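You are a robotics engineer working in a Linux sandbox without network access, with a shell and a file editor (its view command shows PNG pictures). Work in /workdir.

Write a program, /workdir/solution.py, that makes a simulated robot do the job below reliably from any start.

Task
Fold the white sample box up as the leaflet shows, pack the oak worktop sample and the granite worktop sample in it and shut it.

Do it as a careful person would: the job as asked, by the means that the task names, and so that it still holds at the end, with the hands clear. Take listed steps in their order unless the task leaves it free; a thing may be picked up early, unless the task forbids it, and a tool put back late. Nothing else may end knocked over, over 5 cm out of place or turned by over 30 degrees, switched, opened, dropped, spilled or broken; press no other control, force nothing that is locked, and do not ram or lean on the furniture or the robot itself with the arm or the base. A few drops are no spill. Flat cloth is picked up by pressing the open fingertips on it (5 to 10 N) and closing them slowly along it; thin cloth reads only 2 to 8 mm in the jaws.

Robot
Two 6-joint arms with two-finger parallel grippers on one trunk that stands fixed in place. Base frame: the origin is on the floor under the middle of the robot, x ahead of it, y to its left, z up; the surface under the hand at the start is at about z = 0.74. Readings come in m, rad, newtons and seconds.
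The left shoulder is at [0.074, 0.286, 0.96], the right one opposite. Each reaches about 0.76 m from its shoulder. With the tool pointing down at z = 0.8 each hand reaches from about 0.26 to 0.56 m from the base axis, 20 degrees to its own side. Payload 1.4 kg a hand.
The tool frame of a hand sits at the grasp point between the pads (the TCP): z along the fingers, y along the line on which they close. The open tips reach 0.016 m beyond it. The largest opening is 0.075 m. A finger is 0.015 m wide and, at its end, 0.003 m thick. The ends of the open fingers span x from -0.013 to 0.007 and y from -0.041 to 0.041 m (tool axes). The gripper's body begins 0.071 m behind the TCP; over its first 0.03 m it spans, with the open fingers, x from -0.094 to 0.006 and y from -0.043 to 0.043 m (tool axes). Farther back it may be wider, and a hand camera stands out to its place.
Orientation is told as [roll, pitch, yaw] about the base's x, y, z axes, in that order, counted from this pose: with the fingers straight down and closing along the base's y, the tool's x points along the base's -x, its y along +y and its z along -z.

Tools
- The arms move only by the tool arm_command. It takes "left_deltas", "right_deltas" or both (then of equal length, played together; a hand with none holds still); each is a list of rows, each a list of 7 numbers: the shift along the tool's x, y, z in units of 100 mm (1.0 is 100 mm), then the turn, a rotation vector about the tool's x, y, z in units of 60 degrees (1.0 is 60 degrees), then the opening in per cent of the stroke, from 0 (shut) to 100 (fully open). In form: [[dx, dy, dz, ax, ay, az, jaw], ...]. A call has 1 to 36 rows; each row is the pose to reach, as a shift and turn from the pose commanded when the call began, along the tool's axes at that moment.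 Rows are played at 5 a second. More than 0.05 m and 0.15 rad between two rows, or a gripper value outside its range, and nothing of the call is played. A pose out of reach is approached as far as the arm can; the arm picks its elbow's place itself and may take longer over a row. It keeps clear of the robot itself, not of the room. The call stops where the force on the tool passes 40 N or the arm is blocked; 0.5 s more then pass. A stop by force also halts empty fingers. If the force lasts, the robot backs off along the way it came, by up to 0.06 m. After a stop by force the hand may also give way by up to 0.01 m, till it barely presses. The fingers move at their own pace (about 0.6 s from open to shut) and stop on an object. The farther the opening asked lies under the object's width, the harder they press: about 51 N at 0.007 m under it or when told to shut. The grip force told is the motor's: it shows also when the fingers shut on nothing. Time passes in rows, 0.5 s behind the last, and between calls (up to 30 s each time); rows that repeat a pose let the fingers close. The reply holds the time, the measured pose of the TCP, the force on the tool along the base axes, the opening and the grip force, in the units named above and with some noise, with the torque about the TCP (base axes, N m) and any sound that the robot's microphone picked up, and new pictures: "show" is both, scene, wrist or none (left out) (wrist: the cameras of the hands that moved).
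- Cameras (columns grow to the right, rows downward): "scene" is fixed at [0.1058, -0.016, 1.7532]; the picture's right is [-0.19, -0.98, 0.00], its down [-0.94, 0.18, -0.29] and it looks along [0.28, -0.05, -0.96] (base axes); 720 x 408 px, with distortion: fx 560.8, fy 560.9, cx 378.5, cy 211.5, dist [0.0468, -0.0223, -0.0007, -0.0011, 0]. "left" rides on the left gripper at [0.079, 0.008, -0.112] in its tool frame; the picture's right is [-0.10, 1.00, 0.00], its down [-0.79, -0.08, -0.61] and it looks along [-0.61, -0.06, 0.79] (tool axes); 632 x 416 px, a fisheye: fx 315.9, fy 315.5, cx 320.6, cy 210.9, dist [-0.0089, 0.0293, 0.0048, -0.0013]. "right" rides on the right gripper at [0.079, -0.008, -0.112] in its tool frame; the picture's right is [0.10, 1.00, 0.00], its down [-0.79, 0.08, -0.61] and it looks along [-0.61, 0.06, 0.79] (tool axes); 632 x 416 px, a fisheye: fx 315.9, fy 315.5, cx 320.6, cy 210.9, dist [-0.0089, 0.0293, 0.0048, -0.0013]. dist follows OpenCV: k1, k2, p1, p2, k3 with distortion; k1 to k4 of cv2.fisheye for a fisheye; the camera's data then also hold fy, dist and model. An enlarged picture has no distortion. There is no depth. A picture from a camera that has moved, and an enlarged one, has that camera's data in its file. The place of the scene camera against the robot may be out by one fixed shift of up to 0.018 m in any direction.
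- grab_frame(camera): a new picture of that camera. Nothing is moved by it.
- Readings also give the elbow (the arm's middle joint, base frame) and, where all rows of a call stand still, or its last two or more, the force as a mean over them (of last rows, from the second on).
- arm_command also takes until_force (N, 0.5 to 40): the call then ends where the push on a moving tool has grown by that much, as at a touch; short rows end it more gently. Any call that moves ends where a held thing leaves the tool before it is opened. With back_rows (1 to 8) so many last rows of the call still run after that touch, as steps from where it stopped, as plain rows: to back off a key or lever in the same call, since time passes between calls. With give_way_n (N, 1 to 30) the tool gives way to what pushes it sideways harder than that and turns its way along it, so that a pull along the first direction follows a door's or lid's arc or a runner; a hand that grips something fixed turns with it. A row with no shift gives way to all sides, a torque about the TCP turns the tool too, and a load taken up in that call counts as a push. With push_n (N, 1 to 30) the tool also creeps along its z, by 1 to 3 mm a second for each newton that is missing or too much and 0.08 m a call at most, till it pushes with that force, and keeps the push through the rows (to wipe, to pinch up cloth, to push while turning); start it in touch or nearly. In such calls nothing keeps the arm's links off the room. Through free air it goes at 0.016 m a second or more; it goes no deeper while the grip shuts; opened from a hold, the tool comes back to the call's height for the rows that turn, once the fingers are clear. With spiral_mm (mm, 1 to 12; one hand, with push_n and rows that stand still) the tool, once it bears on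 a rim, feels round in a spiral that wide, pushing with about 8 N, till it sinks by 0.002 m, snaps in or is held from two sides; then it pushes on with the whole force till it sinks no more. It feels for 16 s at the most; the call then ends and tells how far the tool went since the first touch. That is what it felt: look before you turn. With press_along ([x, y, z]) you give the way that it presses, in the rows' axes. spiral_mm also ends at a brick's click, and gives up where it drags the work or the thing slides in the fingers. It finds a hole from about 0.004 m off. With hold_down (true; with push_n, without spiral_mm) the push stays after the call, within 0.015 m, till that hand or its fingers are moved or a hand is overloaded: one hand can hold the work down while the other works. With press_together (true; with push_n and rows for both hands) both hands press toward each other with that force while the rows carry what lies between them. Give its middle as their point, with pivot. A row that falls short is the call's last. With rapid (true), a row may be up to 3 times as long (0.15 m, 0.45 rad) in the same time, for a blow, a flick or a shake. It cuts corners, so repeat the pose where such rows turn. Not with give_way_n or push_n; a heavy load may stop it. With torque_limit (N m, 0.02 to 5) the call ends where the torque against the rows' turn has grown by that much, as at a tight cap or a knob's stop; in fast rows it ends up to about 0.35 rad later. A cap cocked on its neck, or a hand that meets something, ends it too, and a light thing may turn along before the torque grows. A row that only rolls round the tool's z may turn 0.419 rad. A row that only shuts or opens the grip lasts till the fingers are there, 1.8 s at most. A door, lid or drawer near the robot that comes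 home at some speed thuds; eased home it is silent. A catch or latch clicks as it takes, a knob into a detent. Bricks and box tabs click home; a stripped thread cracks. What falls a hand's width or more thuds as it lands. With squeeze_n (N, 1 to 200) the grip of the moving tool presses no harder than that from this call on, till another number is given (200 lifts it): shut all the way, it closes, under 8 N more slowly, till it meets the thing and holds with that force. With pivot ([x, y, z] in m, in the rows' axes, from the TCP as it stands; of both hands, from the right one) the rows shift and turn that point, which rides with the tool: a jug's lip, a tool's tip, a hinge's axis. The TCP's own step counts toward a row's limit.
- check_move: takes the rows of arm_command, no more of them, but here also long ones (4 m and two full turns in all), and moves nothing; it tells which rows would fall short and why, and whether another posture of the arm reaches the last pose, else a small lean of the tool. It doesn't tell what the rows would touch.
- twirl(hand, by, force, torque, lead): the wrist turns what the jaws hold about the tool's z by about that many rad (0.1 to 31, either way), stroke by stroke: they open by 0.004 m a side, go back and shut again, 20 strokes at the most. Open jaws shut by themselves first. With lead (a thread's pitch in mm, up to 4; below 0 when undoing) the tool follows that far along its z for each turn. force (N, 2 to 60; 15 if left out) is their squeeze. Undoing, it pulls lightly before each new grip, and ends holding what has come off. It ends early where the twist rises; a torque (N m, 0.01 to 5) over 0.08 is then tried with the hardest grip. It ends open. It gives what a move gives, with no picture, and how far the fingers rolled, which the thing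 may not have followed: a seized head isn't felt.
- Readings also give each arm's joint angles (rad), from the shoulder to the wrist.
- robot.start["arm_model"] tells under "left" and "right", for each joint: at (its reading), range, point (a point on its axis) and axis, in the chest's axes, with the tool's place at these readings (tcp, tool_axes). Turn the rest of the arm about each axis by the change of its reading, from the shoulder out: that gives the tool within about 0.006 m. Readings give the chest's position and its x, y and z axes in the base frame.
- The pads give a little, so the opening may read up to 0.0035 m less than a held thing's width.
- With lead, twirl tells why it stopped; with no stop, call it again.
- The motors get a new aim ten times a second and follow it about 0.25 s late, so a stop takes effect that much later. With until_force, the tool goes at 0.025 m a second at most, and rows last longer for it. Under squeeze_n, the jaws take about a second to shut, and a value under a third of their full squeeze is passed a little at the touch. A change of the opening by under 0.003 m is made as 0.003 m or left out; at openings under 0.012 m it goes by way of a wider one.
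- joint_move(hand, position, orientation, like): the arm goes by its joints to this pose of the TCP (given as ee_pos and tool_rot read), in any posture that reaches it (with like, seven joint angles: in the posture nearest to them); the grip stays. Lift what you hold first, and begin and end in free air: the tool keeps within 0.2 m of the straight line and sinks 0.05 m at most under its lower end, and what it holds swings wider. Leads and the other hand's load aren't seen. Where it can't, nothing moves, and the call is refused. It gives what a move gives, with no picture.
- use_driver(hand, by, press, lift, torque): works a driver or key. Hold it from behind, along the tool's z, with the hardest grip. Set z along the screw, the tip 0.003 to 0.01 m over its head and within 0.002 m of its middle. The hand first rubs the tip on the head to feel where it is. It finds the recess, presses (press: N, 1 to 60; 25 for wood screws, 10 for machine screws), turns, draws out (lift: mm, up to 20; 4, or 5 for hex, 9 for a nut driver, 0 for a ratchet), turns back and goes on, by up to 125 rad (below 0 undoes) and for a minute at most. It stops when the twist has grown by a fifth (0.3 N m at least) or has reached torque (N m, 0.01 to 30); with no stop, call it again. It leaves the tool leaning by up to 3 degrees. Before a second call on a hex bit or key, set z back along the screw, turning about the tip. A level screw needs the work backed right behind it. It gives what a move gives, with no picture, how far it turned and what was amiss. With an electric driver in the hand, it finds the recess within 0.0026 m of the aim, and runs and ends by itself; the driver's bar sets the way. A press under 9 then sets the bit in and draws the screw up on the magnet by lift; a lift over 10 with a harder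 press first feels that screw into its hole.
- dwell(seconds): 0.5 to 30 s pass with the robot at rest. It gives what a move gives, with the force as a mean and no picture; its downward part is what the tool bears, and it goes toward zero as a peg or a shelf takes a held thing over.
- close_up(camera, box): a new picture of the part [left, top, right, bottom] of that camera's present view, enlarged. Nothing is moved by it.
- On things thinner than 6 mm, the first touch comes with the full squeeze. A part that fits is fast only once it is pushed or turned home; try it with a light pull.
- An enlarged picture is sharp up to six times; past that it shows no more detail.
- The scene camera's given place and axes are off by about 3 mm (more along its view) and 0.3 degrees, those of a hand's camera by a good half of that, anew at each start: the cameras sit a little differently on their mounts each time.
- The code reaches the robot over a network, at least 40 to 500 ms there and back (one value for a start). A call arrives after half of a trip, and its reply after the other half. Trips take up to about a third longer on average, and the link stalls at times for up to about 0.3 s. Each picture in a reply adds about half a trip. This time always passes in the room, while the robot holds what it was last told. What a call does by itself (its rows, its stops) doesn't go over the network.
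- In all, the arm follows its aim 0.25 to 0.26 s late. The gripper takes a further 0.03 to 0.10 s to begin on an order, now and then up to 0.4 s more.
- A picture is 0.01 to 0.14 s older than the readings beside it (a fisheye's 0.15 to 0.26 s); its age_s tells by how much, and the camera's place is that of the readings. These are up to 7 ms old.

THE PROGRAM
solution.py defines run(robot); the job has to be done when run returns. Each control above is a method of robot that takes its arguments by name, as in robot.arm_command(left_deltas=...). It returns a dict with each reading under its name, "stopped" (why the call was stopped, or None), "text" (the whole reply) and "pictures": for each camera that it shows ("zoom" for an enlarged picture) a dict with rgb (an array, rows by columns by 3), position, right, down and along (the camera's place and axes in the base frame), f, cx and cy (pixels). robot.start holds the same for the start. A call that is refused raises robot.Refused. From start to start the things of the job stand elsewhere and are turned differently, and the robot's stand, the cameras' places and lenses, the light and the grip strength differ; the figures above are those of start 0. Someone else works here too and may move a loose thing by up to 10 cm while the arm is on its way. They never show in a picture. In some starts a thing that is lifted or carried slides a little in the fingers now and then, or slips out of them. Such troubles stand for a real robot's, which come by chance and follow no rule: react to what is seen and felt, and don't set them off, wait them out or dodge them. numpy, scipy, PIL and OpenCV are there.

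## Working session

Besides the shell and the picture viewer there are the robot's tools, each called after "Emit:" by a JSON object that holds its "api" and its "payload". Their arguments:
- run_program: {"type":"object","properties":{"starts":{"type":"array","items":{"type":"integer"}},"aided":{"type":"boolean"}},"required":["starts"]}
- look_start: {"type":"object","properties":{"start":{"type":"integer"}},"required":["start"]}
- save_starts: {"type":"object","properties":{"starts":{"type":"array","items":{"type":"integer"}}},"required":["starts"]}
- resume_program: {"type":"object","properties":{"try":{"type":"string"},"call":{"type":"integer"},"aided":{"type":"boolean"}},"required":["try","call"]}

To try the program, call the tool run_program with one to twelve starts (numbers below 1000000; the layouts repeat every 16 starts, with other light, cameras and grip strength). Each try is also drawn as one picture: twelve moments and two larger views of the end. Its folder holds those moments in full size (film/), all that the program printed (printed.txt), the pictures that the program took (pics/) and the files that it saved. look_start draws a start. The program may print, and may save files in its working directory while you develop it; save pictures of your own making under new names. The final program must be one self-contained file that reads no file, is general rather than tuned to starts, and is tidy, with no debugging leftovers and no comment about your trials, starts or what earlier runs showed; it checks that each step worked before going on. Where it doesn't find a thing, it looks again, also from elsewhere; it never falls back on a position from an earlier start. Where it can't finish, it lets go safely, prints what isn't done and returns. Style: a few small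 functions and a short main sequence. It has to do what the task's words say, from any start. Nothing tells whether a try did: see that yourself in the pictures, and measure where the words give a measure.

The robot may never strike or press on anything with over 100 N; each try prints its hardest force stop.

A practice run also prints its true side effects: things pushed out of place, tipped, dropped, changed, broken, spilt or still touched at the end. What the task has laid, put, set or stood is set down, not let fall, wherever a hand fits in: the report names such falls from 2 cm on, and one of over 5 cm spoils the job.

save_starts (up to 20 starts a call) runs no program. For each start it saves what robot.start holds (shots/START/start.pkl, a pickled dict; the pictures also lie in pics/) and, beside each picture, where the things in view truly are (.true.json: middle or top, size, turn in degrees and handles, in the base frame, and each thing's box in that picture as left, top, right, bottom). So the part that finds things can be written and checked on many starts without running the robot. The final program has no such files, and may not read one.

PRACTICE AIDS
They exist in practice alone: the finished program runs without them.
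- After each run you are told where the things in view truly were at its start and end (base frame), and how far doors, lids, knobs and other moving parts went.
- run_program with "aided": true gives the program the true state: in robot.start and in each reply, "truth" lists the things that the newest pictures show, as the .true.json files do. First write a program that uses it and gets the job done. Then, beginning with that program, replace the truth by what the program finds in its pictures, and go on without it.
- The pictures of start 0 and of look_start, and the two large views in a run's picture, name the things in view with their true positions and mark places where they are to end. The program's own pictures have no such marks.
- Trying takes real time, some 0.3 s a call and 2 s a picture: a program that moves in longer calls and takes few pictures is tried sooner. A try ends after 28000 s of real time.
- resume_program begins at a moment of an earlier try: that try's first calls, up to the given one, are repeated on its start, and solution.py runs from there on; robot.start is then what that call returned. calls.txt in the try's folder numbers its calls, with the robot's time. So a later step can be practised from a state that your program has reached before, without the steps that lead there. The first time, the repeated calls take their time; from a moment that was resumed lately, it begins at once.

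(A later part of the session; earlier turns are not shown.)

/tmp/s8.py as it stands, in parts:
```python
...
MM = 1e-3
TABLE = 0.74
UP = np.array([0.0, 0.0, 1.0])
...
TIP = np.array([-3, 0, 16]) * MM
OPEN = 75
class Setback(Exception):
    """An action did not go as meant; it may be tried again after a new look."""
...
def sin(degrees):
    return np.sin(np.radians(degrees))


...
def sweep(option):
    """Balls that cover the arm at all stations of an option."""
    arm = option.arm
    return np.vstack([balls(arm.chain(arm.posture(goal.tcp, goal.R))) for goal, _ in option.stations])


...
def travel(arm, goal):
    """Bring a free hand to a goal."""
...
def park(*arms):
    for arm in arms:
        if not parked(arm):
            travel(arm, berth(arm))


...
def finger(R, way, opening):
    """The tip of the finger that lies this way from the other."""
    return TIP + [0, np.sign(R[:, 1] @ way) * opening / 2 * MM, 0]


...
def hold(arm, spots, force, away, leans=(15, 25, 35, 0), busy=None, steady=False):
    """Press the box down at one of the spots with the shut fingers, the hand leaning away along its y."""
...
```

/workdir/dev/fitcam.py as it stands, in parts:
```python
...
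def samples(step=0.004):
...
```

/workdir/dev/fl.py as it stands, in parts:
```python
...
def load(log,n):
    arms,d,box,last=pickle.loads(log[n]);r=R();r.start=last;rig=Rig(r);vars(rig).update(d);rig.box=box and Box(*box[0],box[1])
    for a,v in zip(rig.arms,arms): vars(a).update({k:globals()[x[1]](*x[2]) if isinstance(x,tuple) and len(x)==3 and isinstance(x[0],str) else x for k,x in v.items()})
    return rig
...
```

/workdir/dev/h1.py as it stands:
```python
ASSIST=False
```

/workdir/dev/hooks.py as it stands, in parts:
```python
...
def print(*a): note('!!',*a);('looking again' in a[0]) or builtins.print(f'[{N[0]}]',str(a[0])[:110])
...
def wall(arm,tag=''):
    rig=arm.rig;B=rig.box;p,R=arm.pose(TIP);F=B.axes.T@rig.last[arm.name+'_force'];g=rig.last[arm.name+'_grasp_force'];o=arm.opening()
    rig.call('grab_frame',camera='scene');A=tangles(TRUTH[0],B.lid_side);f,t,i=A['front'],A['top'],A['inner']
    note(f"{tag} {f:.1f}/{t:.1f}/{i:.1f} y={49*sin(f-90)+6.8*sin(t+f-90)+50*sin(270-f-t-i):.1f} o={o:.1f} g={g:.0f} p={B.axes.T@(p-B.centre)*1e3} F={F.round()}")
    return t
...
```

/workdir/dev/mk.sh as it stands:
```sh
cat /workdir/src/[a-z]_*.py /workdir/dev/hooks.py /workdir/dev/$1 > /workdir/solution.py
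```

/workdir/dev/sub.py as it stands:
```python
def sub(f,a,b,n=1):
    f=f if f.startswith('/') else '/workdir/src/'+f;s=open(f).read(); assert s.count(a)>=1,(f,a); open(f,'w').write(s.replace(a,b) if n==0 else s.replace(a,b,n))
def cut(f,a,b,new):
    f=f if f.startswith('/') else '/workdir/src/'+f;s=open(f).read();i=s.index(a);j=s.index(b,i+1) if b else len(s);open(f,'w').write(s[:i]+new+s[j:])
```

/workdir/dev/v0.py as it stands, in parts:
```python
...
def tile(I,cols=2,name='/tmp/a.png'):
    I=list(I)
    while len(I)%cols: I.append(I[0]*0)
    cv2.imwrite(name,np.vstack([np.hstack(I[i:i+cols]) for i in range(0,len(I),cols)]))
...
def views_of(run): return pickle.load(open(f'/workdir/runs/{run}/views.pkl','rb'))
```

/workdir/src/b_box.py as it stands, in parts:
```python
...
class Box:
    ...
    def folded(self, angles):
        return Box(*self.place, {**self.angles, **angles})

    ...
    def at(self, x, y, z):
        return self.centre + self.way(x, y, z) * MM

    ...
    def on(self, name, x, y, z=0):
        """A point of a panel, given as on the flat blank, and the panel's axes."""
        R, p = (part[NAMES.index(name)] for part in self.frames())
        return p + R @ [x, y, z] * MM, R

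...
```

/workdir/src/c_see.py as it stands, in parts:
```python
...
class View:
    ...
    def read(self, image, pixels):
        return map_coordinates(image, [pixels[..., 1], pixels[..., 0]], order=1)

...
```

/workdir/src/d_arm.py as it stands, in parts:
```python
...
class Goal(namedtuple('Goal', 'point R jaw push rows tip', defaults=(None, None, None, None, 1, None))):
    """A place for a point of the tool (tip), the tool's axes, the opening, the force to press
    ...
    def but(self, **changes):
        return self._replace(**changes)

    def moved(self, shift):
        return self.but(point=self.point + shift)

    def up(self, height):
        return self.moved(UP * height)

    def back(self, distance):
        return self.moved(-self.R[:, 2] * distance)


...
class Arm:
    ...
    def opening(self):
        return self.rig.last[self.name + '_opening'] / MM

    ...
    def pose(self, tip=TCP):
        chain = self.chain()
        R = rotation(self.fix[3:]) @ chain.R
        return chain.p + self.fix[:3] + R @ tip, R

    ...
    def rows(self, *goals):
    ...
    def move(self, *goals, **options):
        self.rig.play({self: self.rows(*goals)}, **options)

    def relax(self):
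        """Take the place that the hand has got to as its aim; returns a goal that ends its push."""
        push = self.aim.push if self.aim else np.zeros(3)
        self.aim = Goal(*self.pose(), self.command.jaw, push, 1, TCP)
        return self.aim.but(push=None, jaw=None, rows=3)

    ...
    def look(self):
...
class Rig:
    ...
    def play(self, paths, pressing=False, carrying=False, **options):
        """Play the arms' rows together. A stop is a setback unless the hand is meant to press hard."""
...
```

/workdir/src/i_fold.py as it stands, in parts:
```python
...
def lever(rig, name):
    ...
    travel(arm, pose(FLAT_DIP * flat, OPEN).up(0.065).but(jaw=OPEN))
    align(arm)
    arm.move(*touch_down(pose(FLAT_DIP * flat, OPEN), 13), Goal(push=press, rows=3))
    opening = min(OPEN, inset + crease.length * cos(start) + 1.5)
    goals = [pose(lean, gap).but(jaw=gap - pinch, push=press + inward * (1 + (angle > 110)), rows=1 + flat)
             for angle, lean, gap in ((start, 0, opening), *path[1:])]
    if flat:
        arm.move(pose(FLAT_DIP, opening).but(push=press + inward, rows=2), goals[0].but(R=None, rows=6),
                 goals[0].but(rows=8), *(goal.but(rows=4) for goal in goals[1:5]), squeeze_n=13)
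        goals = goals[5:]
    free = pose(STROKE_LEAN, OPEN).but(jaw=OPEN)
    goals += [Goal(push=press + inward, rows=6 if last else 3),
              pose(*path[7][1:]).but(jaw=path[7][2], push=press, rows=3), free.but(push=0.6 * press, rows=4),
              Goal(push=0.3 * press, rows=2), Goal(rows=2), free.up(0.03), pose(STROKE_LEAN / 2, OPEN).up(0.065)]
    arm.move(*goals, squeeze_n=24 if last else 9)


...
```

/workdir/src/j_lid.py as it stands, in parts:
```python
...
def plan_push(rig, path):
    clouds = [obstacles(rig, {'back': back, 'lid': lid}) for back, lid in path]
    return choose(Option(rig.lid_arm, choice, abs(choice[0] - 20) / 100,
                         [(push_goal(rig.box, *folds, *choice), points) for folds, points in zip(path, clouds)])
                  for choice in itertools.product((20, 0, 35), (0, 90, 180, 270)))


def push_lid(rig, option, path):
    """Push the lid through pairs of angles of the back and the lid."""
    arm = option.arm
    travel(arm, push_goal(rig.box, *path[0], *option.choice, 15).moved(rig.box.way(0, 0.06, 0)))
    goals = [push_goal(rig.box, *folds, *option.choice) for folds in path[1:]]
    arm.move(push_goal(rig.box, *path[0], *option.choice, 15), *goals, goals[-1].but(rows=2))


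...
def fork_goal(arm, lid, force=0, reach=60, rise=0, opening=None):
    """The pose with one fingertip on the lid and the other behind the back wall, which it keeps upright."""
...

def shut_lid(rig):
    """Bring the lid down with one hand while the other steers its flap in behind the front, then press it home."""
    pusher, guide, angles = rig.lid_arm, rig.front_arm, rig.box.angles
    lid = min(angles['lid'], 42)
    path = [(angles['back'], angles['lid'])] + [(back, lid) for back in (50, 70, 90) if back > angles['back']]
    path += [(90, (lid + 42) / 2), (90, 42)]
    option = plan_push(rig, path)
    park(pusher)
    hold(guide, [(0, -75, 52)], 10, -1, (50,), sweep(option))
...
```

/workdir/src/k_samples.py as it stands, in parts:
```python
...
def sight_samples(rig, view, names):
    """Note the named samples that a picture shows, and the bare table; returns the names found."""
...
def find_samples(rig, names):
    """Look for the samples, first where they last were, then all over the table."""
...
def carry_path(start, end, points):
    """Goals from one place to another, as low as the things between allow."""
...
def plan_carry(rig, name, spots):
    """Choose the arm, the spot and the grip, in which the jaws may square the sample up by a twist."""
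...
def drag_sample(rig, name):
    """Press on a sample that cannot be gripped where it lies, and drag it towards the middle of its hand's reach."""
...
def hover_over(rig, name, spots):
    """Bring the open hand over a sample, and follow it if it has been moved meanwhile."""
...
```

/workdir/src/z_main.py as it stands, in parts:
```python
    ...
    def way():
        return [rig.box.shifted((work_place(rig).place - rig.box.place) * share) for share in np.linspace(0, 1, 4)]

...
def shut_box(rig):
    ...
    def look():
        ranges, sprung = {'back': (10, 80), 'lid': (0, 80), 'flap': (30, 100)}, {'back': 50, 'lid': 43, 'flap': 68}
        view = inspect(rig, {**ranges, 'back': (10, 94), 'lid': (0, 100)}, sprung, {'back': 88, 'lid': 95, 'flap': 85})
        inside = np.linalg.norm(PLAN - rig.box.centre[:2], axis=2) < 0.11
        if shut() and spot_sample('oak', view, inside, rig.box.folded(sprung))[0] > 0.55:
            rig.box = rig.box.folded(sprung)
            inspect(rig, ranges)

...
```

```bash
cd /workdir/dev; sed -i 's/for goal in goals\[1:5\]), squeeze_n=13)/for goal in goals[1:4]), squeeze_n=12)/; s/goals = goals\[5:\]/goals = goals[4:]/' ../src/i_fold.py; cat ../src/k_samples.py; cat v0.py
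```

```text
# --------------------------------------------------------------- the samples

SAMPLE_LOOKOUTS = ((0.45, 0.36), (0.45, 0.5), (0.45, 0.16), (0.58, 0.3), (0.33, 0.3))
GRIP_HEIGHT = 0.019
WEIGHTS = {'oak': 0.7, 'granite': 2.7}
# A place for a sample: x, y and yaw, the height of what it lies on there, and its drawback.
Spot = namedtuple('Spot', 'place height cost')


def sight_samples(rig, view, names):
    """Note the named samples that a picture shows, and the bare table; returns the names found."""
    table, (foot, right, left) = ground(view), rig.leaflet
    rig.bare |= table.seen & (table.paler < 0.13) & (table.brighter > -0.6)
    x, y = np.moveaxis(PLAN, -1, 0)
    allowed = (x > rig.table_edge) & (abs(y) < 0.65) & ~((x > foot) & (y > right) & (y < left))
    found = []
    for name in names:
        score, place = spot_sample(name, view, allowed, rig.box)
        if score > 0.55:
            rig.samples[name] = place
            found.append(name)
    return found


def find_samples(rig, names):
    """Look for the samples, first where they last were, then all over the table."""
    missing = list(names)
    spots = [rig.samples.pop(name)[:2] for name in names if name in rig.samples]
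    for x, y in spots + [(x, y * side) for x, y in SAMPLE_LOOKOUTS for side in (1, -1)]:
        arm = rig.arms[int(y < 0)]
        park(arm.other)
        with contextlib.suppress(Setback):
            view = face(arm, np.array([x, y, TABLE]), 0.38, (-60, -90, -30, 0))
            missing = [name for name in missing if name not in sight_samples(rig, view, [name])]
        if not missing:
            return
    raise Unfinished(f'the {missing[0]} sample was not found')


def footprint(place):
    points = np.array(list(itertools.product(np.linspace(-0.5, 0.5, 5), (-0.5, 0, 0.5), [0]))) * SAMPLE
    return points @ about(UP, place[2]).T + [*place[:2], TABLE]


def on_box(box, place):
    """A sample's outline in the box's own millimetres."""
    return (footprint(place) - box.centre) @ box.axes / MM


def packed(rig, name):
    return (abs(on_box(rig.box, rig.samples[name])[:, :2]) < (92, 82)).all()


def work_place(rig):
    """The box at the place where both hands can best work on it."""
    edge, foot, side = rig.table_edge, rig.leaflet[0], rig.box.lid_side
    room = 0.182 if rig.box.angles['near side'] > 70 else 0.15
    x = min(np.interp(edge, (0.3, 0.32, 0.36), (0.395, 0.41, 0.425)), foot - room)
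    if rig.near_wing_due:
        x = max(0.395, edge + 0.11)
    return Box(np.clip(x + rig.nudge, edge + 0.055, foot - 0.14), -0.035 * side, 90 - 87 * side, rig.box.angles)


def in_the_way(rig, place, margin=0):
    """Whether a sample here would be met by the hands at their work, or by the box on its way there."""
    goal = work_place(rig)
    x, y, _ = on_box(goal, place).T
    if ((abs(x) < np.where(y > -230, 165, 100) + margin) & (y > -340 - margin) & (y < 345 + margin)).any():
        return True
    way = [rig.box.shifted((goal.place - rig.box.place) * share).surface()[:, :2] for share in np.linspace(0, 1, 5)]
    return np.linalg.norm(np.vstack(way)[:, None] - footprint(place)[:, :2], axis=2).min() < (22 + margin) * MM


def side_spots(rig, name):
    """Places on the bare table, out of the way, the nearest first."""
    table = cv2.erode(cv2.morphologyEx(np.uint8(rig.bare), cv2.MORPH_CLOSE, np.ones((21, 21))), np.ones((35, 35)))
    here, others = rig.samples[name], [place for other, place in rig.samples.items() if other != name]
    spots = []
    for x, y in itertools.product(np.arange(0.34, 0.51, 0.04), np.sign(here[1]) * np.arange(0.38, 0.53, 0.02)):
        cell = np.int32(np.round(([x, y] - PLAN[0, 0]) / CELL))
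        if table[tuple(cell)] and all(np.hypot(*(place[:2] - (x, y))) > 0.14 for place in others):
            spots += [Spot(np.array([x, y, yaw]), 0, np.hypot(*(here[:2] - (x, y))) + abs(x - 0.42) + abs(yaw - 90) / 900)
                       for yaw in (90, 45, 135, 0) if not in_the_way(rig, (x, y, yaw), 15)]
    return sorted(spots, key=lambda spot: spot.cost)[:6]


def box_spots(rig, name):
    """The free half of the box."""
    box = rig.box
    taken = [on_box(box, place)[:, 0].mean() for other, place in rig.samples.items() if other != name and packed(rig, other)]
    far = taken[0] < 0 if taken else (rig.samples[name][1] - box.place[1]) * box.lid_side < 0
    return [Spot(np.r_[box.at(36 if far else -36, 4, 0)[:2], box.place[2] + 90], CARD * MM, 0)]


def sample_goal(place, height, turn, lean):
    R = about(UP, place[2] + turn) @ about([0, 1, 0], lean) @ DOWN
    return Goal(np.array([*place[:2], TABLE + height + GRIP_HEIGHT]), R, tip=TCP)


def carry_path(start, end, points):
    """Goals from one place to another, as low as the things between allow."""
    turn = rotation_vector(end.R @ start.R.T)
    shares = np.linspace(0, 1, int(np.linalg.norm(end.point - start.point) / 0.04) + 2)
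    line = start.point + shares[:, None] * (end.point - start.point)
    near = np.linalg.norm(line[:, None, :2] - points[:, :2], axis=2) < 0.1
    heights = np.maximum(np.where(near, points[:, 2], 0).max(1, initial=0) + 0.018, TABLE + 0.016) + GRIP_HEIGHT
    return [Goal(np.r_[point[:2], height], rotation(turn * share) @ start.R, tip=TCP)
            for point, height, share in zip(line, heights, shares)]


def plan_carry(rig, name, spots):
    """Choose the arm, the spot and the grip, in which the jaws may square the sample up by a twist."""
    here = rig.samples[name]
    points = obstacles(rig, without=name)

    def options():
        for spot, lean, twist, turn, end_turn in itertools.product(
                spots, (0, -15, 15, -30, 30, -45, 45), (0, -12, 12, -24, 24), (0, 180), (0, 180)):
            start, end = sample_goal(here, 0, turn + twist, lean), sample_goal(spot.place, spot.height, end_turn, lean)
            turning = np.linalg.norm(rotation_vector(end.R @ start.R.T))
            stations = [(goal, points) for goal in (start.up(0.07), start, end, end.up(0.08), *carry_path(start, end, points))]
            for arm in rig.arms:
                yield Option(arm, (spot, turn + twist, end_turn, lean),
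                             spot.cost + abs(lean) / 60 + abs(twist) / 30 + turning / 10, stations)

    return choose(options())


def drag_sample(rig, name):
    """Press on a sample that cannot be gripped where it lies, and drag it towards the middle of its hand's reach."""
    here, points = np.r_[rig.samples[name][:2], TABLE + SAMPLE[2]], obstacles(rig, without=name)
    arm = rig.arms[int(here[1] < 0)]
    way, outward = (unit(span * [1, 1, 0]) for span in ([0.42, 0.42 * arm.side, 0] - here, here - shoulder(arm.side)))

    def options():
        for lean, spin in itertools.product((0, 20, 35, 50), (0, 90, 180, 270)):
            R = frame(outward * sin(lean) - UP * cos(lean), outward) @ about(UP, spin)
            start = Goal(here, R, 0, tip=leading(R, -UP))
            path = start.up(0.05), start, start.moved(0.07 * way), start.moved(0.07 * way).up(0.05)
            yield Option(arm, path, lean / 100, [(goal, points) for goal in path])

    above, start, end, clear = choose(options()).choice
    park(arm.other)
    travel(arm, above)
    arm.move(*touch_down(start, 6), end.but(push=-6 * UP + 2 * way, rows=10), Goal(rows=2), clear)


def hover_over(rig, name, spots):
    """Bring the open hand over a sample, and follow it if it has been moved meanwhile."""
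    for _ in range(6):
        planned = rig.samples[name]
        try:
            option = plan_carry(rig, name, spots(rig, name))
        except NoWay:
            drag_sample(rig, name)
            find_samples(rig, [name])
            continue
        park(option.arm.other)
        travel(option.arm, option.stations[0][0].but(jaw=OPEN))
        if not sight_samples(rig, option.arm.look(), [name]):
            find_samples(rig, [name])
            continue
        change = rig.samples[name] - planned
        if np.linalg.norm(change[:2]) < 0.02 and abs(sin(change[2])) < 0.14:
            rig.samples[name][2] -= 180 * round(change[2] / 180)
            return option
    raise Setback('the hand could not be brought over the sample')


def carry_sample(rig, name, spots):
    """Pick a sample up, carry it low to one of the spots and set it down."""
    option = hover_over(rig, name, spots)
    arm, (spot, turn, end_turn, lean) = option.arm, option.choice
    start, end = sample_goal(rig.samples[name], 0, turn, lean), sample_goal(spot.place, spot.height, end_turn, lean)
    weight, points = UP * WEIGHTS[name], obstacles(rig, without=name)
    arm.move(start.up(0.03), start.but(rows=3), Goal(), Goal(jaw=0), Goal(rows=3))
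    for _ in range(5):
        if not 44 < arm.opening() < 56:
            break
        with contextlib.suppress(Setback):
            path = [goal.but(push=weight) for goal in carry_path(Goal(*arm.pose()), end, points)]
            arm.move(*path, Goal(push=weight, rows=2), end.up(0.01).but(push=weight, rows=3),
                     end.up(-3 * MM).but(push=-UP, rows=3), Goal(push=-UP), carrying=True)
            break
    rig.samples[name] = np.r_[arm.pose()[0][:2], spot.place[2]]
    if not 44 < arm.opening() < 56:
        raise Setback('the sample is not in the fingers')
    arm.move(Goal(jaw=63), Goal(rows=2), Goal(*arm.pose()).up(0.1))


import pickle,numpy as np,sys,time,glob
for f in sorted(glob.glob('/workdir/src/[a-z]_*.py')): exec(compile(open(f).read(),f,'exec'))
np.set_printoptions(precision=1, suppress=True, linewidth=200)
OLD=dict(ls='near side',rs='far side',lfe='near front ear',rfe='far front ear',lbe='near back ear',rbe='far back ear',lw='near wing',rw='far wing')
def overlay(box,v):
    im=cv2.resize(v.rgb[...,::-1],None,fx=1.5,fy=1.5,interpolation=cv2.INTER_CUBIC).copy();e=visible_edges(box,v);s=support(box,v)
    im[cv2.resize(v.free,None,fx=1.5,fy=1.5,interpolation=cv2.INTER_NEAREST)==0,0]=160
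    for p,k in zip(e.pixels,s): cv2.circle(im,tuple(np.int32(((p+0.5)*1.5-0.5)*16)),14,(0,int(255*k),int(255*(1-k))),-1,cv2.LINE_AA,4)
    return im
def tile(I,cols=2,name='/tmp/a.png'):
    I=list(I)
    while len(I)%cols: I.append(I[0]*0)
    cv2.imwrite(name,np.vstack([np.hstack(I[i:i+cols]) for i in range(0,len(I),cols)]))
def load_view(d):
    fx,fy,cx,cy,k=d['lens'];rgb=cv2.imdecode(d['jpg'],1);v=View(dict(f=fx,fy=fy,cx=cx,cy=cy,dist=k,rgb=rgb),*d['mounted'],d['pivot'])
    v.free=np.unpackbits(d['free'])[:rgb.shape[0]*rgb.shape[1]].reshape(rgb.shape[:2]);v.joints,v.mount=d['joints'],d['mount'];return v
def views_of(run): return pickle.load(open(f'/workdir/runs/{run}/views.pkl','rb'))
```

```bash
cd /workdir/dev; python - <<'E'
exec(open('v0.py').read())
V=views_of('132_start15');I=[cv2.imdecode(d['jpg'],1)[...,::-1] for d in V if d['n'] in (469,471)]
V=views_of('132_start4');print([(d['n'],d['tag'][-2]) for d in V if d['n']>535])
I+=[cv2.imdecode(d['jpg'],1)[...,::-1] for d in V if d['n'] in (557,565,566,568,584,585)][:4]
tile(I)
E
sed -n '/^\[540\]/,$p' ../runs/132_start4/dbg.txt | cut -c1-160; sed -n 538,590p ../runs/132_start4/calls.txt | awk '{printf "%s:%s:%s ",$1,$2,substr($4,1,3)}'
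```

```text
[(536, 'inspect'), (538, 'find_samples'), (540, 'align'), (557, 'inspect'), (558, 'inspect'), (560, 'align'), (565, 'inspect'), (566, 'inspect'), (568, 'align'), (586, 'inspect'), (587, 'inspect'), (590, 'search'), (593, 'search'), (596, 'search'), (599, 'search'), (602, 'search'), (605, 'search')]
[540]  align hold r [ 3.3 -5.2  0.6] [ 0.4 -0.4 -2.   0.3  0.2  0. ] err [-8.9 -5.8] -0.5
[558] see back=52/50 lid=40/43 flap=72/71 moved [-2.9 -9.3 -0.1] err [-10.8 -10.2] -1.6 0.80 0.66
[560]  align take r [2.4 5.5 0.2] [-0.2  0.3 -1.6  0.3 -0.1  0.2] err [-8.4 -4.7] -1.5
[566] see  moved [-1.1  2.7  0. ] err [-11.5  -8. ] -1.4 0.86 0.59
[605] !! END the box was lost from sight
[605] ['shut_box', 'ensure', 'look', 'inspect', 'inspect', 'search']
[605] real 1663
538:1731.2:gra 539:1734.6:arm 540:1734.8:gra 541:1738.0:arm 542:1741.4:arm 543:1746.1:arm 544:1752.0:arm 545:1755.0:arm 546:1758.8:arm 547:1760.3:arm 548:1761.8:arm 549:1763.2:arm 550:1764.6:arm 551:1766.1:arm 552:1770.7:arm 553:1772.6:arm 554:1776.4:arm 555:1784.2:arm 556:1789.9:arm 557:1790.0:gra 558:1790.2:gra 559:1802.1:arm 560:1802.2:gra 561:1806.0:arm 562:1811.1:arm 563:1819.0:arm 564:1820.2:arm 565:1820.4:gra 566:1820.6:gra 567:1826.1:arm 568:1826.3:gra 569:1829.5:arm 570:1833.8:arm 571:1838.0:arm 572:1843.9:arm 573:1846.7:arm 574:1850.6:arm 575:1852.0:arm 576:1853.5:arm 577:1854.9:arm 578:1856.3:arm 579:1857.8:arm 580:1862.4:arm 581:1864.3:arm 582:1868.1:arm 583:1876.1:arm 584:1877.3:arm 585:1880.4:arm 586:1880.5:gra 587:1880.7:gra 588:1892.4:arm 589:1899.3:arm 590:1899.5:gra 
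```

View /tmp/a.png

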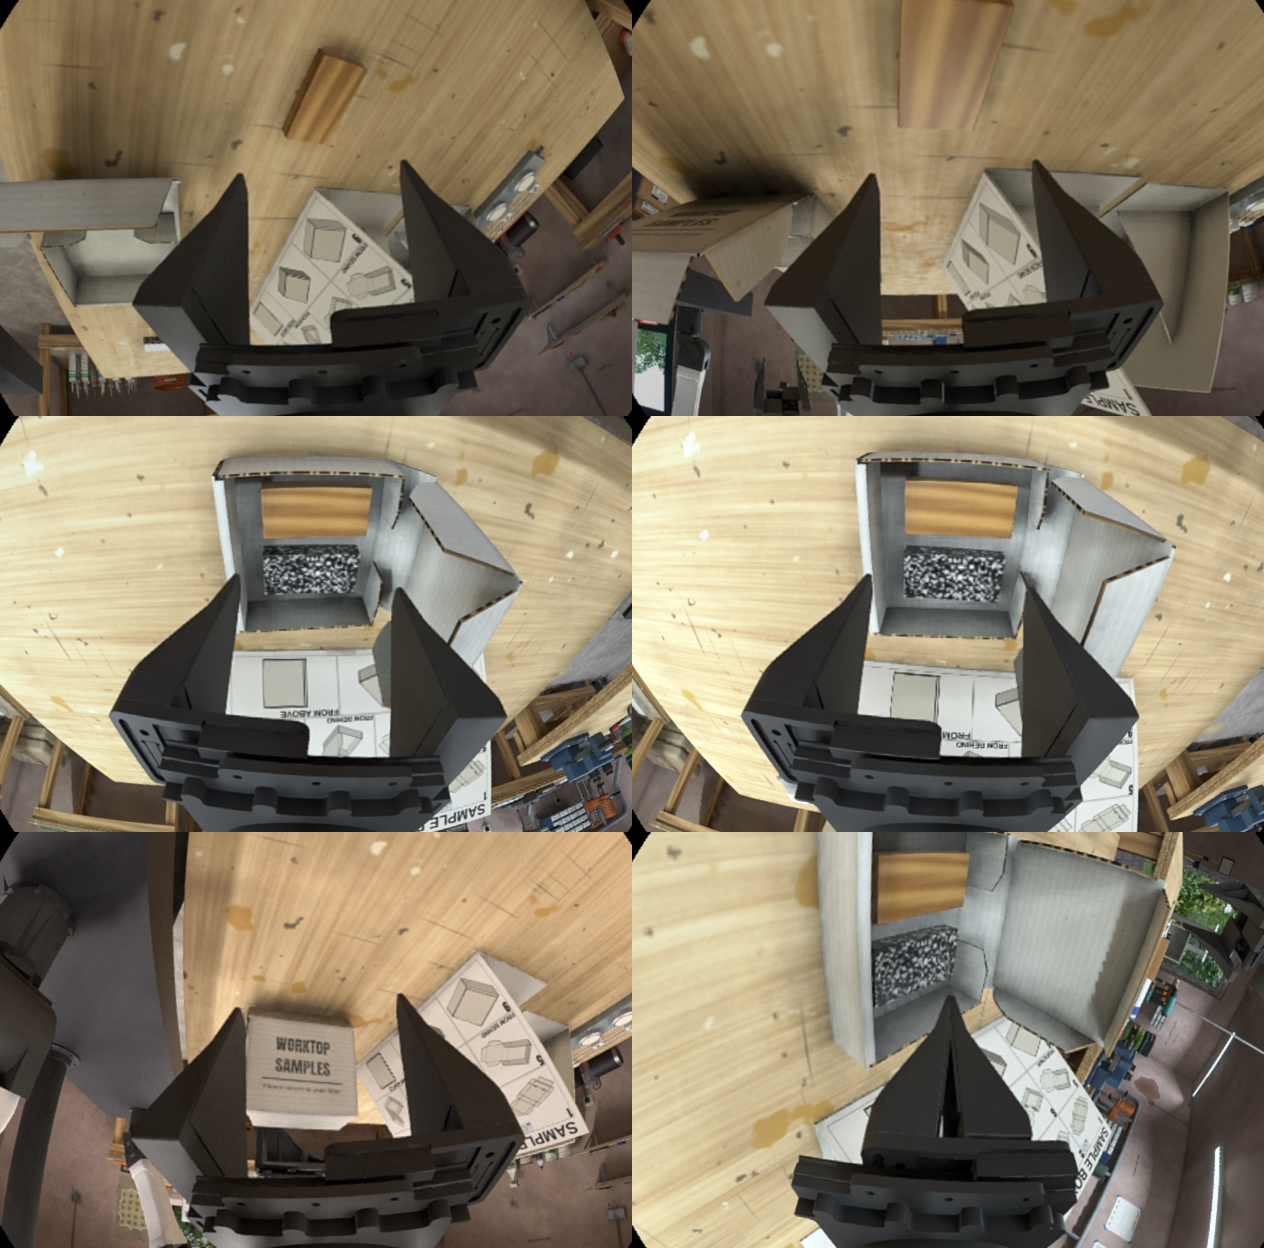

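```bash
cd /workdir/dev; cat > /tmp/p.py <<'E'
exec(open('sub.py').read())
sub('k_samples.py',"""            stations = [(goal, points) for goal in (start.up(0.07), start, end, end.up(0.08), *carry_path(start, end, points))]
""","""            goals = start.back(0.05).up(0.02), start, end, end.up(0.08), *carry_path(start, end, points)
            stations = [(goal, points) for goal in goals]
""")
cut('k_samples.py',"def hover_over","def carry_sample",'''def hover_over(rig, name, spots):
    """Bring the open hand over a sample, and follow it if it has been moved meanwhile."""
    for _ in range(6):
        planned = rig.samples[name]
        try:
            option = plan_carry(rig, name, spots(rig, name))
        except NoWay:
            drag_sample(rig, name)
            find_samples(rig, [name])
            continue
        above = option.stations[0][0].but(jaw=OPEN)
        park(option.arm.other)
        travel(option.arm, above)
        seen = sight_samples(rig, option.arm.look(), [name])
        if not seen:
            find_samples(rig, [name])
        change = rig.samples[name] - planned
        if np.linalg.norm(change[:2]) < 0.02 and abs(sin(change[2])) < 0.14:
            rig.samples[name][2] -= 180 * round(change[2] / 180)
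            if not seen:
                park(option.arm.other)
                travel(option.arm, above)
            return option
    raise Setback('the hand could not be brought over the sample')


''')
sub('k_samples.py',"arm.move(start.up(0.03), start.but(rows=3)","arm.move(start.back(0.02).up(0.01), start.but(rows=3)")
E
python /tmp/p.py; cat > h2.py <<'E'
FROM=('132_start4',538);WATCH=('shut_lid',);ASSIST=False
def main(rig):
    shut_lid(rig)
E
sh mk.sh h2.py
```

```text
(no output)
```

Emit:
{"api": "resume_program", "payload": {"try": "132_start4", "call": 538, "aided": true}}

```text
start 4: the program ran to its end; ended at 1780 s after 30 calls; force stops 3, the hardest at 40 N; side effects: sample box lid is still touched; picture: runs/140_start4/film.png
truly, at the start (base frame, m): white sample box middle [0.323, -0.006, 0.741], turned 24.0 degrees; oak worktop sample middle [0.346, 0.401, 0.75], turned -22.0 degrees; white sample box inside top [0.323, -0.004, 0.743], turned 24.0 degrees; granite worktop sample middle [0.312, -0.41, 0.75], turned 91.0 degrees; short pine block middle [0.45, 0.78, 0.91], turned -5.0 degrees; white sample box lid flap middle [0.205, 0.257, 0.741], turned to 0.0 degrees (shut 90.0, open 0.0); white sample box right lid wing middle [0.333, 0.218, 0.741], turned to 0.0 degrees (shut 90.0, open 0.0); white sample box lid middle [0.242, 0.174, 0.741], turned to -0.0 degrees (shut 90.0, open 0.0); white sample box inner wall middle [0.388, -0.149, 0.741], turned to -0.0 degrees (shut 90.0, open 0.0); white sample box left front ear middle [0.264, -0.145, 0.741], turned to -0.0 degrees (shut 90.0, open 0.0); white sample box right back ear middle [0.383, 0.132, 0.741], turned to 0.0 degrees (shut 90.0, open 0.0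); caliper slider middle [0.422, 0.944, 0.888], slid to 0.06 (shut 0.0, open 0.105); white sample box wall top middle [0.376, -0.124, 0.741], turned to -0.0 degrees (shut 90.0, open 0.0)
truly, at the end (base frame, m): white sample box middle [0.363, -0.034, 0.741], turned 4.0 degrees; oak worktop sample middle [0.325, -0.029, 0.753], turned -85.0 degrees; white sample box inside top [0.363, -0.032, 0.743], turned 4.0 degrees; granite worktop sample middle [0.397, -0.027, 0.753], turned 93.0 degrees; white sample box lid middle [0.361, 0.0, 0.838], turned to 58.9 degrees (shut 90.0, open 0.0); white sample box lid flap middle [0.366, -0.072, 0.88], turned to 60.5 degrees (shut 90.0, open 0.0); white sample box wall top middle [0.369, -0.107, 0.791], turned to 89.5 degrees (shut 90.0, open 0.0); white sample box right lid wing middle [0.445, -0.009, 0.826], turned to 88.2 degrees (shut 90.0, open 0.0); white sample box left lid wing middle [0.28, -0.021, 0.826], turned to 87.8 degrees (shut 90.0, open 0.0); white sample box front wall middle [0.369, -0.11, 0.766], turned to 89.4 degrees (shut 90.0, open 0.0); white sample box inner wall middle [0.368, -0.103, 0.766], turned to 89.7 degrees (shut 90.0, open 0.0); white sample box back wall middle [0.358, 0.048, 0.766], turned to 78.5 degrees (shut 90.0, open 0.0); white sample box right back ear middle [0.417, 0.044, 0.766], turned to 88.7 degrees (shut 90.0, open 0.0); white sample box right front ear middle [0.426, -0.103, 0.766], turned to 89.6 degrees (shut 90.0, open 0.0); white sample box left front ear middle [0.311, -0.111, 0.766], turned to 89.6 degrees (shut 90.0, open 0.0); white sample box left back ear middle [0.299, 0.036, 0.766], turned to 88.8 degrees (shut 90.0, open 0.0)
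truly, parts that move: white sample box lid flap turns from 90 (shut) to 0 (open) degrees: 0 at the start, 0 to 125.2 on the way, 60.5 at the end; white sample box right lid wing turns from 90 (shut) to 0 (open) degrees: 0 at the start, 0 to 90.3 on the way, 88.2 at the end; white sample box lid turns from 90 (shut) to 0 (open) degrees: -0 at the start, -0.7 to 88.4 on the way, 58.9 at the end; white sample box inner wall turns from 90 (shut) to 0 (open) degrees: -0 at the start, -0 to 109.1 on the way, 89.7 at the end; white sample box left front ear turns from 90 (shut) to 0 (open) degrees: -0 at the start, -20 to 160.3 on the way, 89.6 at the end; white sample box right back ear turns from 90 (shut) to 0 (open) degrees: 0 at the start, -13.8 to 150.7 on the way, 88.7 at the end; caliper slider slides from 0 (shut) to 105 (open) mm: 60 at the start, 60 to 60 on the way, 60 at the end; white sample box wall top turns from 90 (shut) to 0 (open) degrees: -0 at the start, -0 to 98.2 on the way, 89.5 at the end
```

```bash
cd /workdir; cat runs/140*/dbg.txt | cut -c1-150
```

```text
[538]  plan plan_push left (20, 90) 1.91
[538]  plan hold right ((0, -75, 52), 50, 0, 0) 1.96
[540]  align hold r [ 3.4 -5.4  0.6] [ 0.4 -0.4 -2.2  0.3  0.1  0. ] err [-8.8 -6. ] -0.6
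[541]    hold r [  2.  -71.3  51.1] aim [  0. -75.  52.] F [-0.9  2.1  4.6] o 0.0
[542]    peek  err [-8.8 -5. ] -0.6 
[544] swing
[545]    push_lid l [ -2.    0.4 137.3] aim [ -0.   -3.9 142. ] F [-1.9  3.2 -0.6] o 0.0
[546]    peek  err [-8.8 -5. ] -0.6 lid=41.7 nw=87.6 fw=88.3 back=90.5
[547]    shut_lid l [  4.2  18.2 113.1] aim [ 0.  27.7 85.1] F [-1.   3.   8.8] o 70.7
[548]    peek  err [-7.8 -3. ] -1.6 lid=48.0 fbe=90.0 nbe=90.0
[549]    shut_lid r [ -2.8 -73.9 127.2] aim [  0.  -74.7 131.7] F [ 5.1 -1.2  0.4] o 0.0
[550]    peek  err [-7.8 -3. ] -1.6 lid=49.2
[551]    shut_lid l [  3.3  18.  113.6] aim [ 0.  27.7 85.1] F [-0.7  5.9 11.7] o 70.6
[551]    shut_lid r [ -2.8 -48.2 101.3] aim [ -0.  -53.4 102.7] F [-0.  -3.4  2.2] o 0.0
[552]    peek  err [-7.8 -3. ] -1.6 flap=109.7 lid=47.6
[553]    shut_lid l [  4.1  10.3 104.1] aim [-0.  23.4 78. ] F [-2.7  5.6  9. ] o 67.5
[553]    shut_lid r [ -2.5 -48.4  80. ] aim [  0. -54.  80.] F [ 0.7 -2.7  2.4] o 0.0
[554]    peek  err [-8.8 -2. ] -1.6 flap=121.6 lid=56.4
[555]    shut_lid l [ 4.7  4.9 96.1] aim [ 0.  20.1 70.3] F [-3.7  5.1 10.1] o 67.5
[555]    shut_lid r [ -2.2 -49.6  67.4] aim [ -0. -56.  67.] F [-0.5 -0.8  2.5] o 0.0
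[556]    peek  err [-8.8 -2. ] -1.6 flap=125.2 lid=62.3
[557]    shut_lid l [ 4.4  2.1 87. ] aim [ 0.  17.9 62.2] F [-3.1  5.6  9.6] o 64.5
[557]    shut_lid r [ -2.4 -51.6  61.1] aim [  0. -58.  59.] F [ 0.2 -4.2  4.8] o 0.0
[558]    peek  err [-8.8 -2. ] -1.6 flap=123.3 lid=65.1
[559]    shut_lid l [ 4.6  0.5 81.9] aim [ 0.  17.1 57. ] F [-1.2  5.2  9.6] o 64.4
[559]    shut_lid r [ -1.8 -56.   57.2] aim [  0. -62.  58.] F [-2.3 -1.5 -0.9] o 0.0
[560]    peek  err [-8.8 -2. ] -1.6 flap=119.9 lid=67.8
[561]    shut_lid l [ 5.1  5.  78. ] aim [ 0.  16.9 56. ] F [-1.1  1.3  9.6] o 64.3
[561]    shut_lid r [  1.9 -71.3  61.2] aim [ -0. -76.  60.] F [ 3.2 -1.  -1.2] o 0.0
[562]    peek  err [-8.8 -2. ] -1.6 flap=94.6 lid=77.0 back=85.7
[563]    shut_lid r [  0.8 -65.5  58.9] aim [ -0. -52.  52.] F [-2.  -9.5 25.7] o 0.0
[564]    peek  err [-8.8 -7. ] -1.6 flap=38.9 lid=88.3 back=86.9
[565]    shut_lid l [  2.5  42.8 139.4] aim [  2.9  43.2 139.4] F [-1.5  2.1 -1.7] o 75.0
[566]    peek  err [-8.8 -7. ] -1.6 
[567]    shut_lid r [  2.8 -78.8 146.2] aim [  0.4 -79.4 147.1] F [ 0.   0.9 -2.6] o 0.0
[568]    peek  err [-8.8 -7. ] -1.6 lid=58.9 flap=60.5 back=78.5
[568] real 42
```

```bash
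cd /workdir/dev; cat > sh1.py <<'E'
import sys
runs=sys.argv[1:];sys.argv=['x']
exec(open('fl.py').read())
for run in runs:
    log=pickle.load(open(f'/workdir/runs/{run}/log.pkl','rb'));dbg=open(f'/workdir/runs/{run}/dbg.txt').read()
    V=pickle.load(open(f'/workdir/runs/{run}/views.pkl','rb'))
    for n in [d['n'] for d in V if 'shut_lid' in d['tag']]:
        print('==',run,n,re.findall(r'(?:nw|fw)=\d+/\d+',dbg)[-1],re.findall(r'\[%d\] .*'%n,dbg)[:1])
        for k in range(n+3,min(n+15,len(log))):
            rig=load(log,k);B=rig.box;a=rig.lid_arm;g=rig.front_arm;p,Rm=a.pose();o=a.opening()
            if o<40 or B.axes.T[1]@(p-B.centre)>0.12: continue
            Q=sorted([B.axes.T@(p+Rm@(TIP+[0,s*o/2e3,0])-B.centre)*1e3 for s in (-1,1)],key=lambda q:q[1])
            print(k,Q[0].round(),Q[1].round(),f'o{o:.0f} g{rig.last[a.name+"_grasp_force"]:.0f}',(B.axes.T@rig.last[a.name+'_force']).round(),'|',(B.axes.T@(g.pose(g.aim.tip if g.aim else TIP)[0]-B.centre)*1e3).round(),(B.axes.T@rig.last[g.name+'_force']).round())
E
python sh1.py 132_start4 132_start8 132_start12 | cut -c1-150
```

```text
== 132_start4 540 fw=91/90 ['[540]  align hold r [ 3.3 -5.2  0.6] [ 0.4 -0.4 -2.   0.3  0.2  0. ] err [-8.9 -5.8] -0.5']
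544 [  5.  18. 112.] [ 5. 65. 60.] o70 g0 [-2.  2. 10.] | [  1. -68.  57.] [2. 1. 5.]
545 [  5.  17. 112.] [ 5. 65. 60.] o70 g0 [-1.  3.  8.] | [ -3. -74. 128.] [ 2. -2.  0.]
546 [  4.  17. 112.] [ 5. 64. 60.] o70 g0 [-2.  5. 12.] | [ -2. -47. 103.] [-0. -2.  1.]
547 [  5.  10. 103.] [ 5. 62. 60.] o67 g0 [-3.  7. 10.] | [ -2. -48.  80.] [ 0. -2.  2.]
548 [ 5.  5. 95.] [ 5. 61. 59.] o67 g0 [-0.  6. 12.] | [ -2. -49.  68.] [-1. -1.  3.]
549 [ 5.  0. 88.] [ 5. 60. 58.] o67 g0 [ 0.  4. 10.] | [ -2. -51.  62.] [ 1. -4.  2.]
550 [ 5.  1. 81.] [ 5. 60. 57.] o64 g0 [-3.  7.  9.] | [ -1. -58.  56.] [-3. -2. -1.]
551 [ 5.  2. 79.] [ 5. 62. 57.] o64 g0 [-1.  2.  8.] | [ -0. -69.  59.] [-1.  3. -3.]
552 [ 5.  6. 77.] [ 5. 67. 56.] o64 g0 [-0.  2. 10.] | [ -3. -58.  47.] [-1. -1. 16.]
553 [  3.   1. 136.] [  3.  72. 111.] o75 g0 [ 0. -0. -3.] | [ -4. -72.  56.] [-0. -2. 17.]
554 [  3.   1. 136.] [  3.  72. 112.] o75 g0 [ 0.  0. -2.] | [ -1. -72. 135.] [ 1. -1. -3.]
== 132_start4 568 fw=91/90 []
572 [ -1.  21. 107.] [-1. 69. 57.] o70 g0 [-1.  3.  8.] | [ -2. -71.  53.] [ 1. -1.  7.]
573 [ -1.  20. 107.] [-1. 69. 57.] o70 g0 [-3.  3.  8.] | [ -2. -73. 120.] [ 3. -1. -1.]
574 [ -2.  20. 107.] [-2. 67. 56.] o70 g0 [-1.  5. 10.] | [ -3. -43. 105.] [-3.  1.  2.]
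575 [-1. 10. 99.] [-0. 61. 56.] o67 g0 [-4.  6.  8.] | [ -3. -45.  83.] [-0. -0.  1.]
576 [-1.  4. 92.] [-0. 60. 55.] o67 g0 [-4.  7.  9.] | [ -3. -45.  71.] [-1. -1.  2.]
577 [-0.  2. 83.] [-0. 59. 55.] o64 g0 [-4.  4.  7.] | [ -2. -45.  67.] [-2.  0.  3.]
578 [ 0. -0. 78.] [ 0. 59. 54.] o64 g0 [-1.  2. 10.] | [ -0. -50.  68.] [-0.  1.  2.]
579 [ 1.  1. 76.] [ 1. 61. 54.] o64 g0 [-2.  1.  9.] | [  0. -67.  68.] [-2.  1. -0.]
580 [ 2.  4. 74.] [ 1. 64. 53.] o64 g0 [-2.  1.  8.] | [ -2. -51.  51.] [ 0.  2. 12.]
581 [  0.  -3. 133.] [ -1.  68. 108.] o75 g0 [-0.  1. -2.] | [ -5. -63.  61.] [ 0.  0. 13.]
582 [  0.  -3. 134.] [ -1.  67. 108.] o75 g0 [ 1.  1. -1.] | [ -7. -63. 140.] [-0.  1. -2.]
== 132_start8 517 fw=95/91 ['[517]  align hold r [-0.3 -4.5 -0. ] [ 0.1 -0.8 -0.2  0.4 -0.1 -0. ] err [ 3.2 -0.1] 0.0']
521 [-2. 26. 84.] [-2. 77. 38.] o69 g1 [-4.  2.  2.] | [-15. -90.  34.] [-1.  1.  1.]
522 [-2. 26. 85.] [-2. 77. 38.] o69 g0 [-1.  1.  1.] | [ -1. -75. 134.] [ 3. -2. -1.]
523 [-3. 25. 84.] [-2. 76. 37.] o69 g0 [-2.  5.  2.] | [ -0. -52. 105.] [-2. -5.  1.]
524 [-3. 20. 80.] [-2. 76. 39.] o69 g0 [-6.  7.  3.] | [ -2. -53.  80.] [ 0. -3.  2.]
525 [-3. 18. 74.] [-2. 75. 42.] o66 g0 [-5.  7.  4.] | [ -4. -55.  66.] [ 0. -3.  0.]
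526 [-3. 16. 69.] [-2. 76. 44.] o66 g0 [-3.  7.  5.] | [ -2. -59.  57.] [-0. -5.  1.]
527 [-2. 17. 62.] [-3. 80. 43.] o66 g0 [-4.  7.  5.] | [  2. -63.  59.] [-3. -2.  0.]
528 [-2. 17. 56.] [-1. 81. 38.] o66 g0 [-3.  1.  3.] | [  0. -76.  60.] [-0.  0. -2.]
529 [-0. 19. 53.] [ 0. 82. 36.] o66 g0 [-1.  1.  1.] | [  1. -55.  50.] [-0.  0. 14.]
530 [ -1.  14. 114.] [-0. 86. 95.] o75 g0 [ 1. -0. -2.] | [  1. -69.  58.] [-1. -0. 14.]
531 [ -1.  13. 114.] [-0. 86. 95.] o75 g0 [ 1. -1. -2.] | [  1. -68. 138.] [-1. -0. -2.]
== 132_start12 548 fw=90/89 []
552 [-2. 26. 82.] [-2. 77. 36.] o69 g0 [-2.  1.  2.] | [-19. -88.  39.] [-0. -1.  2.]
553 [-2. 26. 82.] [-2. 77. 36.] o69 g0 [-1.  1.  2.] | [ -2. -75. 128.] [ 3. -1.  0.]
554 [-2. 26. 85.] [-2. 76. 38.] o69 g0 [-3.  3.  2.] | [  4. -52. 107.] [-0. -5.  2.]
555 [-3. 21. 78.] [-2. 76. 37.] o69 g0 [-2.  5.  3.] | [ -1. -54.  80.] [-0. -5.  2.]
556 [-3. 18. 73.] [-2. 75. 40.] o66 g0 [-5.  7.  6.] | [ -4. -57.  65.] [-0. -4.  1.]
557 [-3. 17. 65.] [-3. 78. 40.] o66 g0 [-4.  8.  6.] | [ -2. -61.  56.] [-1. -4.  1.]
558 [-2. 16. 61.] [-2. 79. 42.] o66 g0 [-2.  6.  6.] | [ -1. -64.  58.] [-2. -3.  2.]
559 [-2. 18. 52.] [-2. 79. 35.] o63 g1 [-3.  2.  3.] | [  1. -77.  60.] [-0.  2. -2.]
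560 [-0. 20. 50.] [-0. 81. 34.] o63 g0 [-2.  2.  3.] | [ -8. -55.  49.] [ 0. -0. 15.]
561 [ -2.  14. 107.] [-2. 87. 88.] o75 g0 [ 1.  0. -2.] | [ -8. -69.  57.] [ 0. -1. 14.]
562 [ -1.  14. 107.] [-2. 86. 88.] o75 g0 [ 1.  0. -1.] | [ -6. -68. 137.] [ 1.  0. -2.]
```

```bash
cd /workdir/dev; cat > /tmp/p.py <<'E'
exec(open('sub.py').read())
cut('j_lid.py',"def shut_lid(rig):",None,'''def straddle_back(arm):
    """Open the fingers on the half-shut lid so that one of them gets behind the back wall."""
    arm.move(fork_goal(arm, 50, 0, 100, 48, 20))
    for reach in (56, 48, 40):
        arm.move(fork_goal(arm, 54, 0, reach, 34, OPEN), Goal(rows=2), fork_goal(arm, 56, 0, reach, 8, OPEN),
                 fork_goal(arm, 56, opening=OPEN), fork_goal(arm, 56))
        if arm.pose(finger(arm.aim.R, -UP, arm.opening()))[0][2] < TABLE + 0.048:
            return
    raise Setback('the finger did not get behind the back wall')


def tuck_flap(pusher, guide):
    """Bring the lid down with one hand while the other steers its flap in behind the front wall."""
    box = pusher.rig.box

    def flap(angle, gap=0):
        return box.folded({'back': 90, 'lid': 56, 'flap': angle}).on('flap', 0, 298.7, -1.4 - gap)[0]

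    start = box.angles['flap']
    near = flap(start, 12)
    guide.move(Goal(box.at(0, -78, 54), rows=3, tip=TIP), Goal(box.at(0, -115, 70)),
               Goal(near - box.way(0, 0.03, 0)), Goal(near))
    stages = [(56, flap(start), 0), (56, flap((start + 90) / 2), 1.5), (56, flap(90), 3),
              (56, flap(104), 4), (64, box.at(0, -54, 80), 4), (72, box.at(0, -56, 67), 4),
              (80, box.at(0, -58, 59), 4), (85, box.at(0, -62, 58), 3), (86, box.at(0, -76, 60), 0)]
    for part in (stages[:4], *([stage] for stage in stages[4:])):
        pusher.rig.play({
            pusher: pusher.rows(*(fork_goal(pusher, lid, force) for lid, _, force in part)),
            guide: guide.rows(*(Goal(point, push=box.way(0, force, 0), rows=4) for _, point, force in part))})
    if pusher.pose(pusher.aim.tip)[0][2] > TABLE + 0.066:
        raise Setback('the lid did not come down')


def shut_lid(rig):
    """Push the lid over, tuck its flap in and press it home."""
    pusher, guide, angles = rig.lid_arm, rig.front_arm, rig.box.angles
    lid = min(angles['lid'], 42)
    path = [(angles['back'], angles['lid'])] + [(back, lid) for back in (50, 70, 90) if back > angles['back']]
    path += [(90, (lid + 42) / 2), (90, 42)]
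    option = plan_push(rig, path)
    park(pusher)
    hold(guide, [(0, -75, 52)], 10, -1, (50,), sweep(option))
    push_lid(rig, option, path)
    straddle_back(pusher)
    tuck_flap(pusher, guide)
    box = rig.box
    guide.move(Goal(box.at(0, -110, 75)), Goal(box.at(0, -90, 100)), Goal(box.at(0, -50, 88)),
               Goal(box.at(0, -50, 72), rows=3), Goal(box.at(0, -52, 52), push=-4 * UP, rows=6),
               Goal(push=-12 * UP, rows=4))
    start = pusher.relax()
    pusher.move(start.moved(box.way(0, 5, 10) * MM).but(jaw=OPEN), start.up(0.06))
    start = guide.relax()
    guide.move(start.but(rows=6), start.up(0.01).but(rows=6), start.up(0.08))


''')
sub('z_main.py',"'flap': (30, 100)}","'flap': (-10, 100)}")
E
python /tmp/p.py; cat fake.py | head -70; cat > h2.py <<'E'
FROM=('132_start4',538);WATCH=('shut_lid',);ASSIST=False
def main(rig):
    shut_lid(rig)
E
sh mk.sh h2.py
```

```text
class Fake:
    """kinematic stand-in: goes exactly where it is told"""
    class Refused(Exception): pass
    def __init__(s,n=0):
        s.start=pickle.load(open(f'/workdir/shots/{n}/start.pkl','rb'));s.cur={k:v for k,v in s.start.items() if k!='truth'};s.cur.update(stopped=None,text='');s.calls=0;s.rows=0
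    def arm_command(s,show=None,**kw):
        s.calls+=1
        for h in('left','right'):
            if h+'_deltas' in kw:
                d=np.array(kw[h+'_deltas'][-1]);R=tool_axes(s.cur[h+'_tool_rot']);s.rows+=len(kw[h+'_deltas'])
                s.cur[h+'_ee_pos']=np.array(s.cur[h+'_ee_pos'])+R@d[:3]/10;s.cur[h+'_tool_rot']=Rotation.from_matrix(R@rotation(d[3:6]*np.pi/3)@DOWN).as_euler('xyz');s.cur[h+'_opening']=max(d[6]*0.00075,0.002)
        return dict(s.cur)
    def joint_move(s,hand,position,orientation,like):
        s.calls+=1;s.cur[hand+'_ee_pos']=position;s.cur[hand+'_tool_rot']=orientation;return dict(s.cur)
    def grab_frame(s,camera): s.calls+=1;return dict(s.cur)
    def dwell(s,seconds): s.calls+=1;return dict(s.cur)
```

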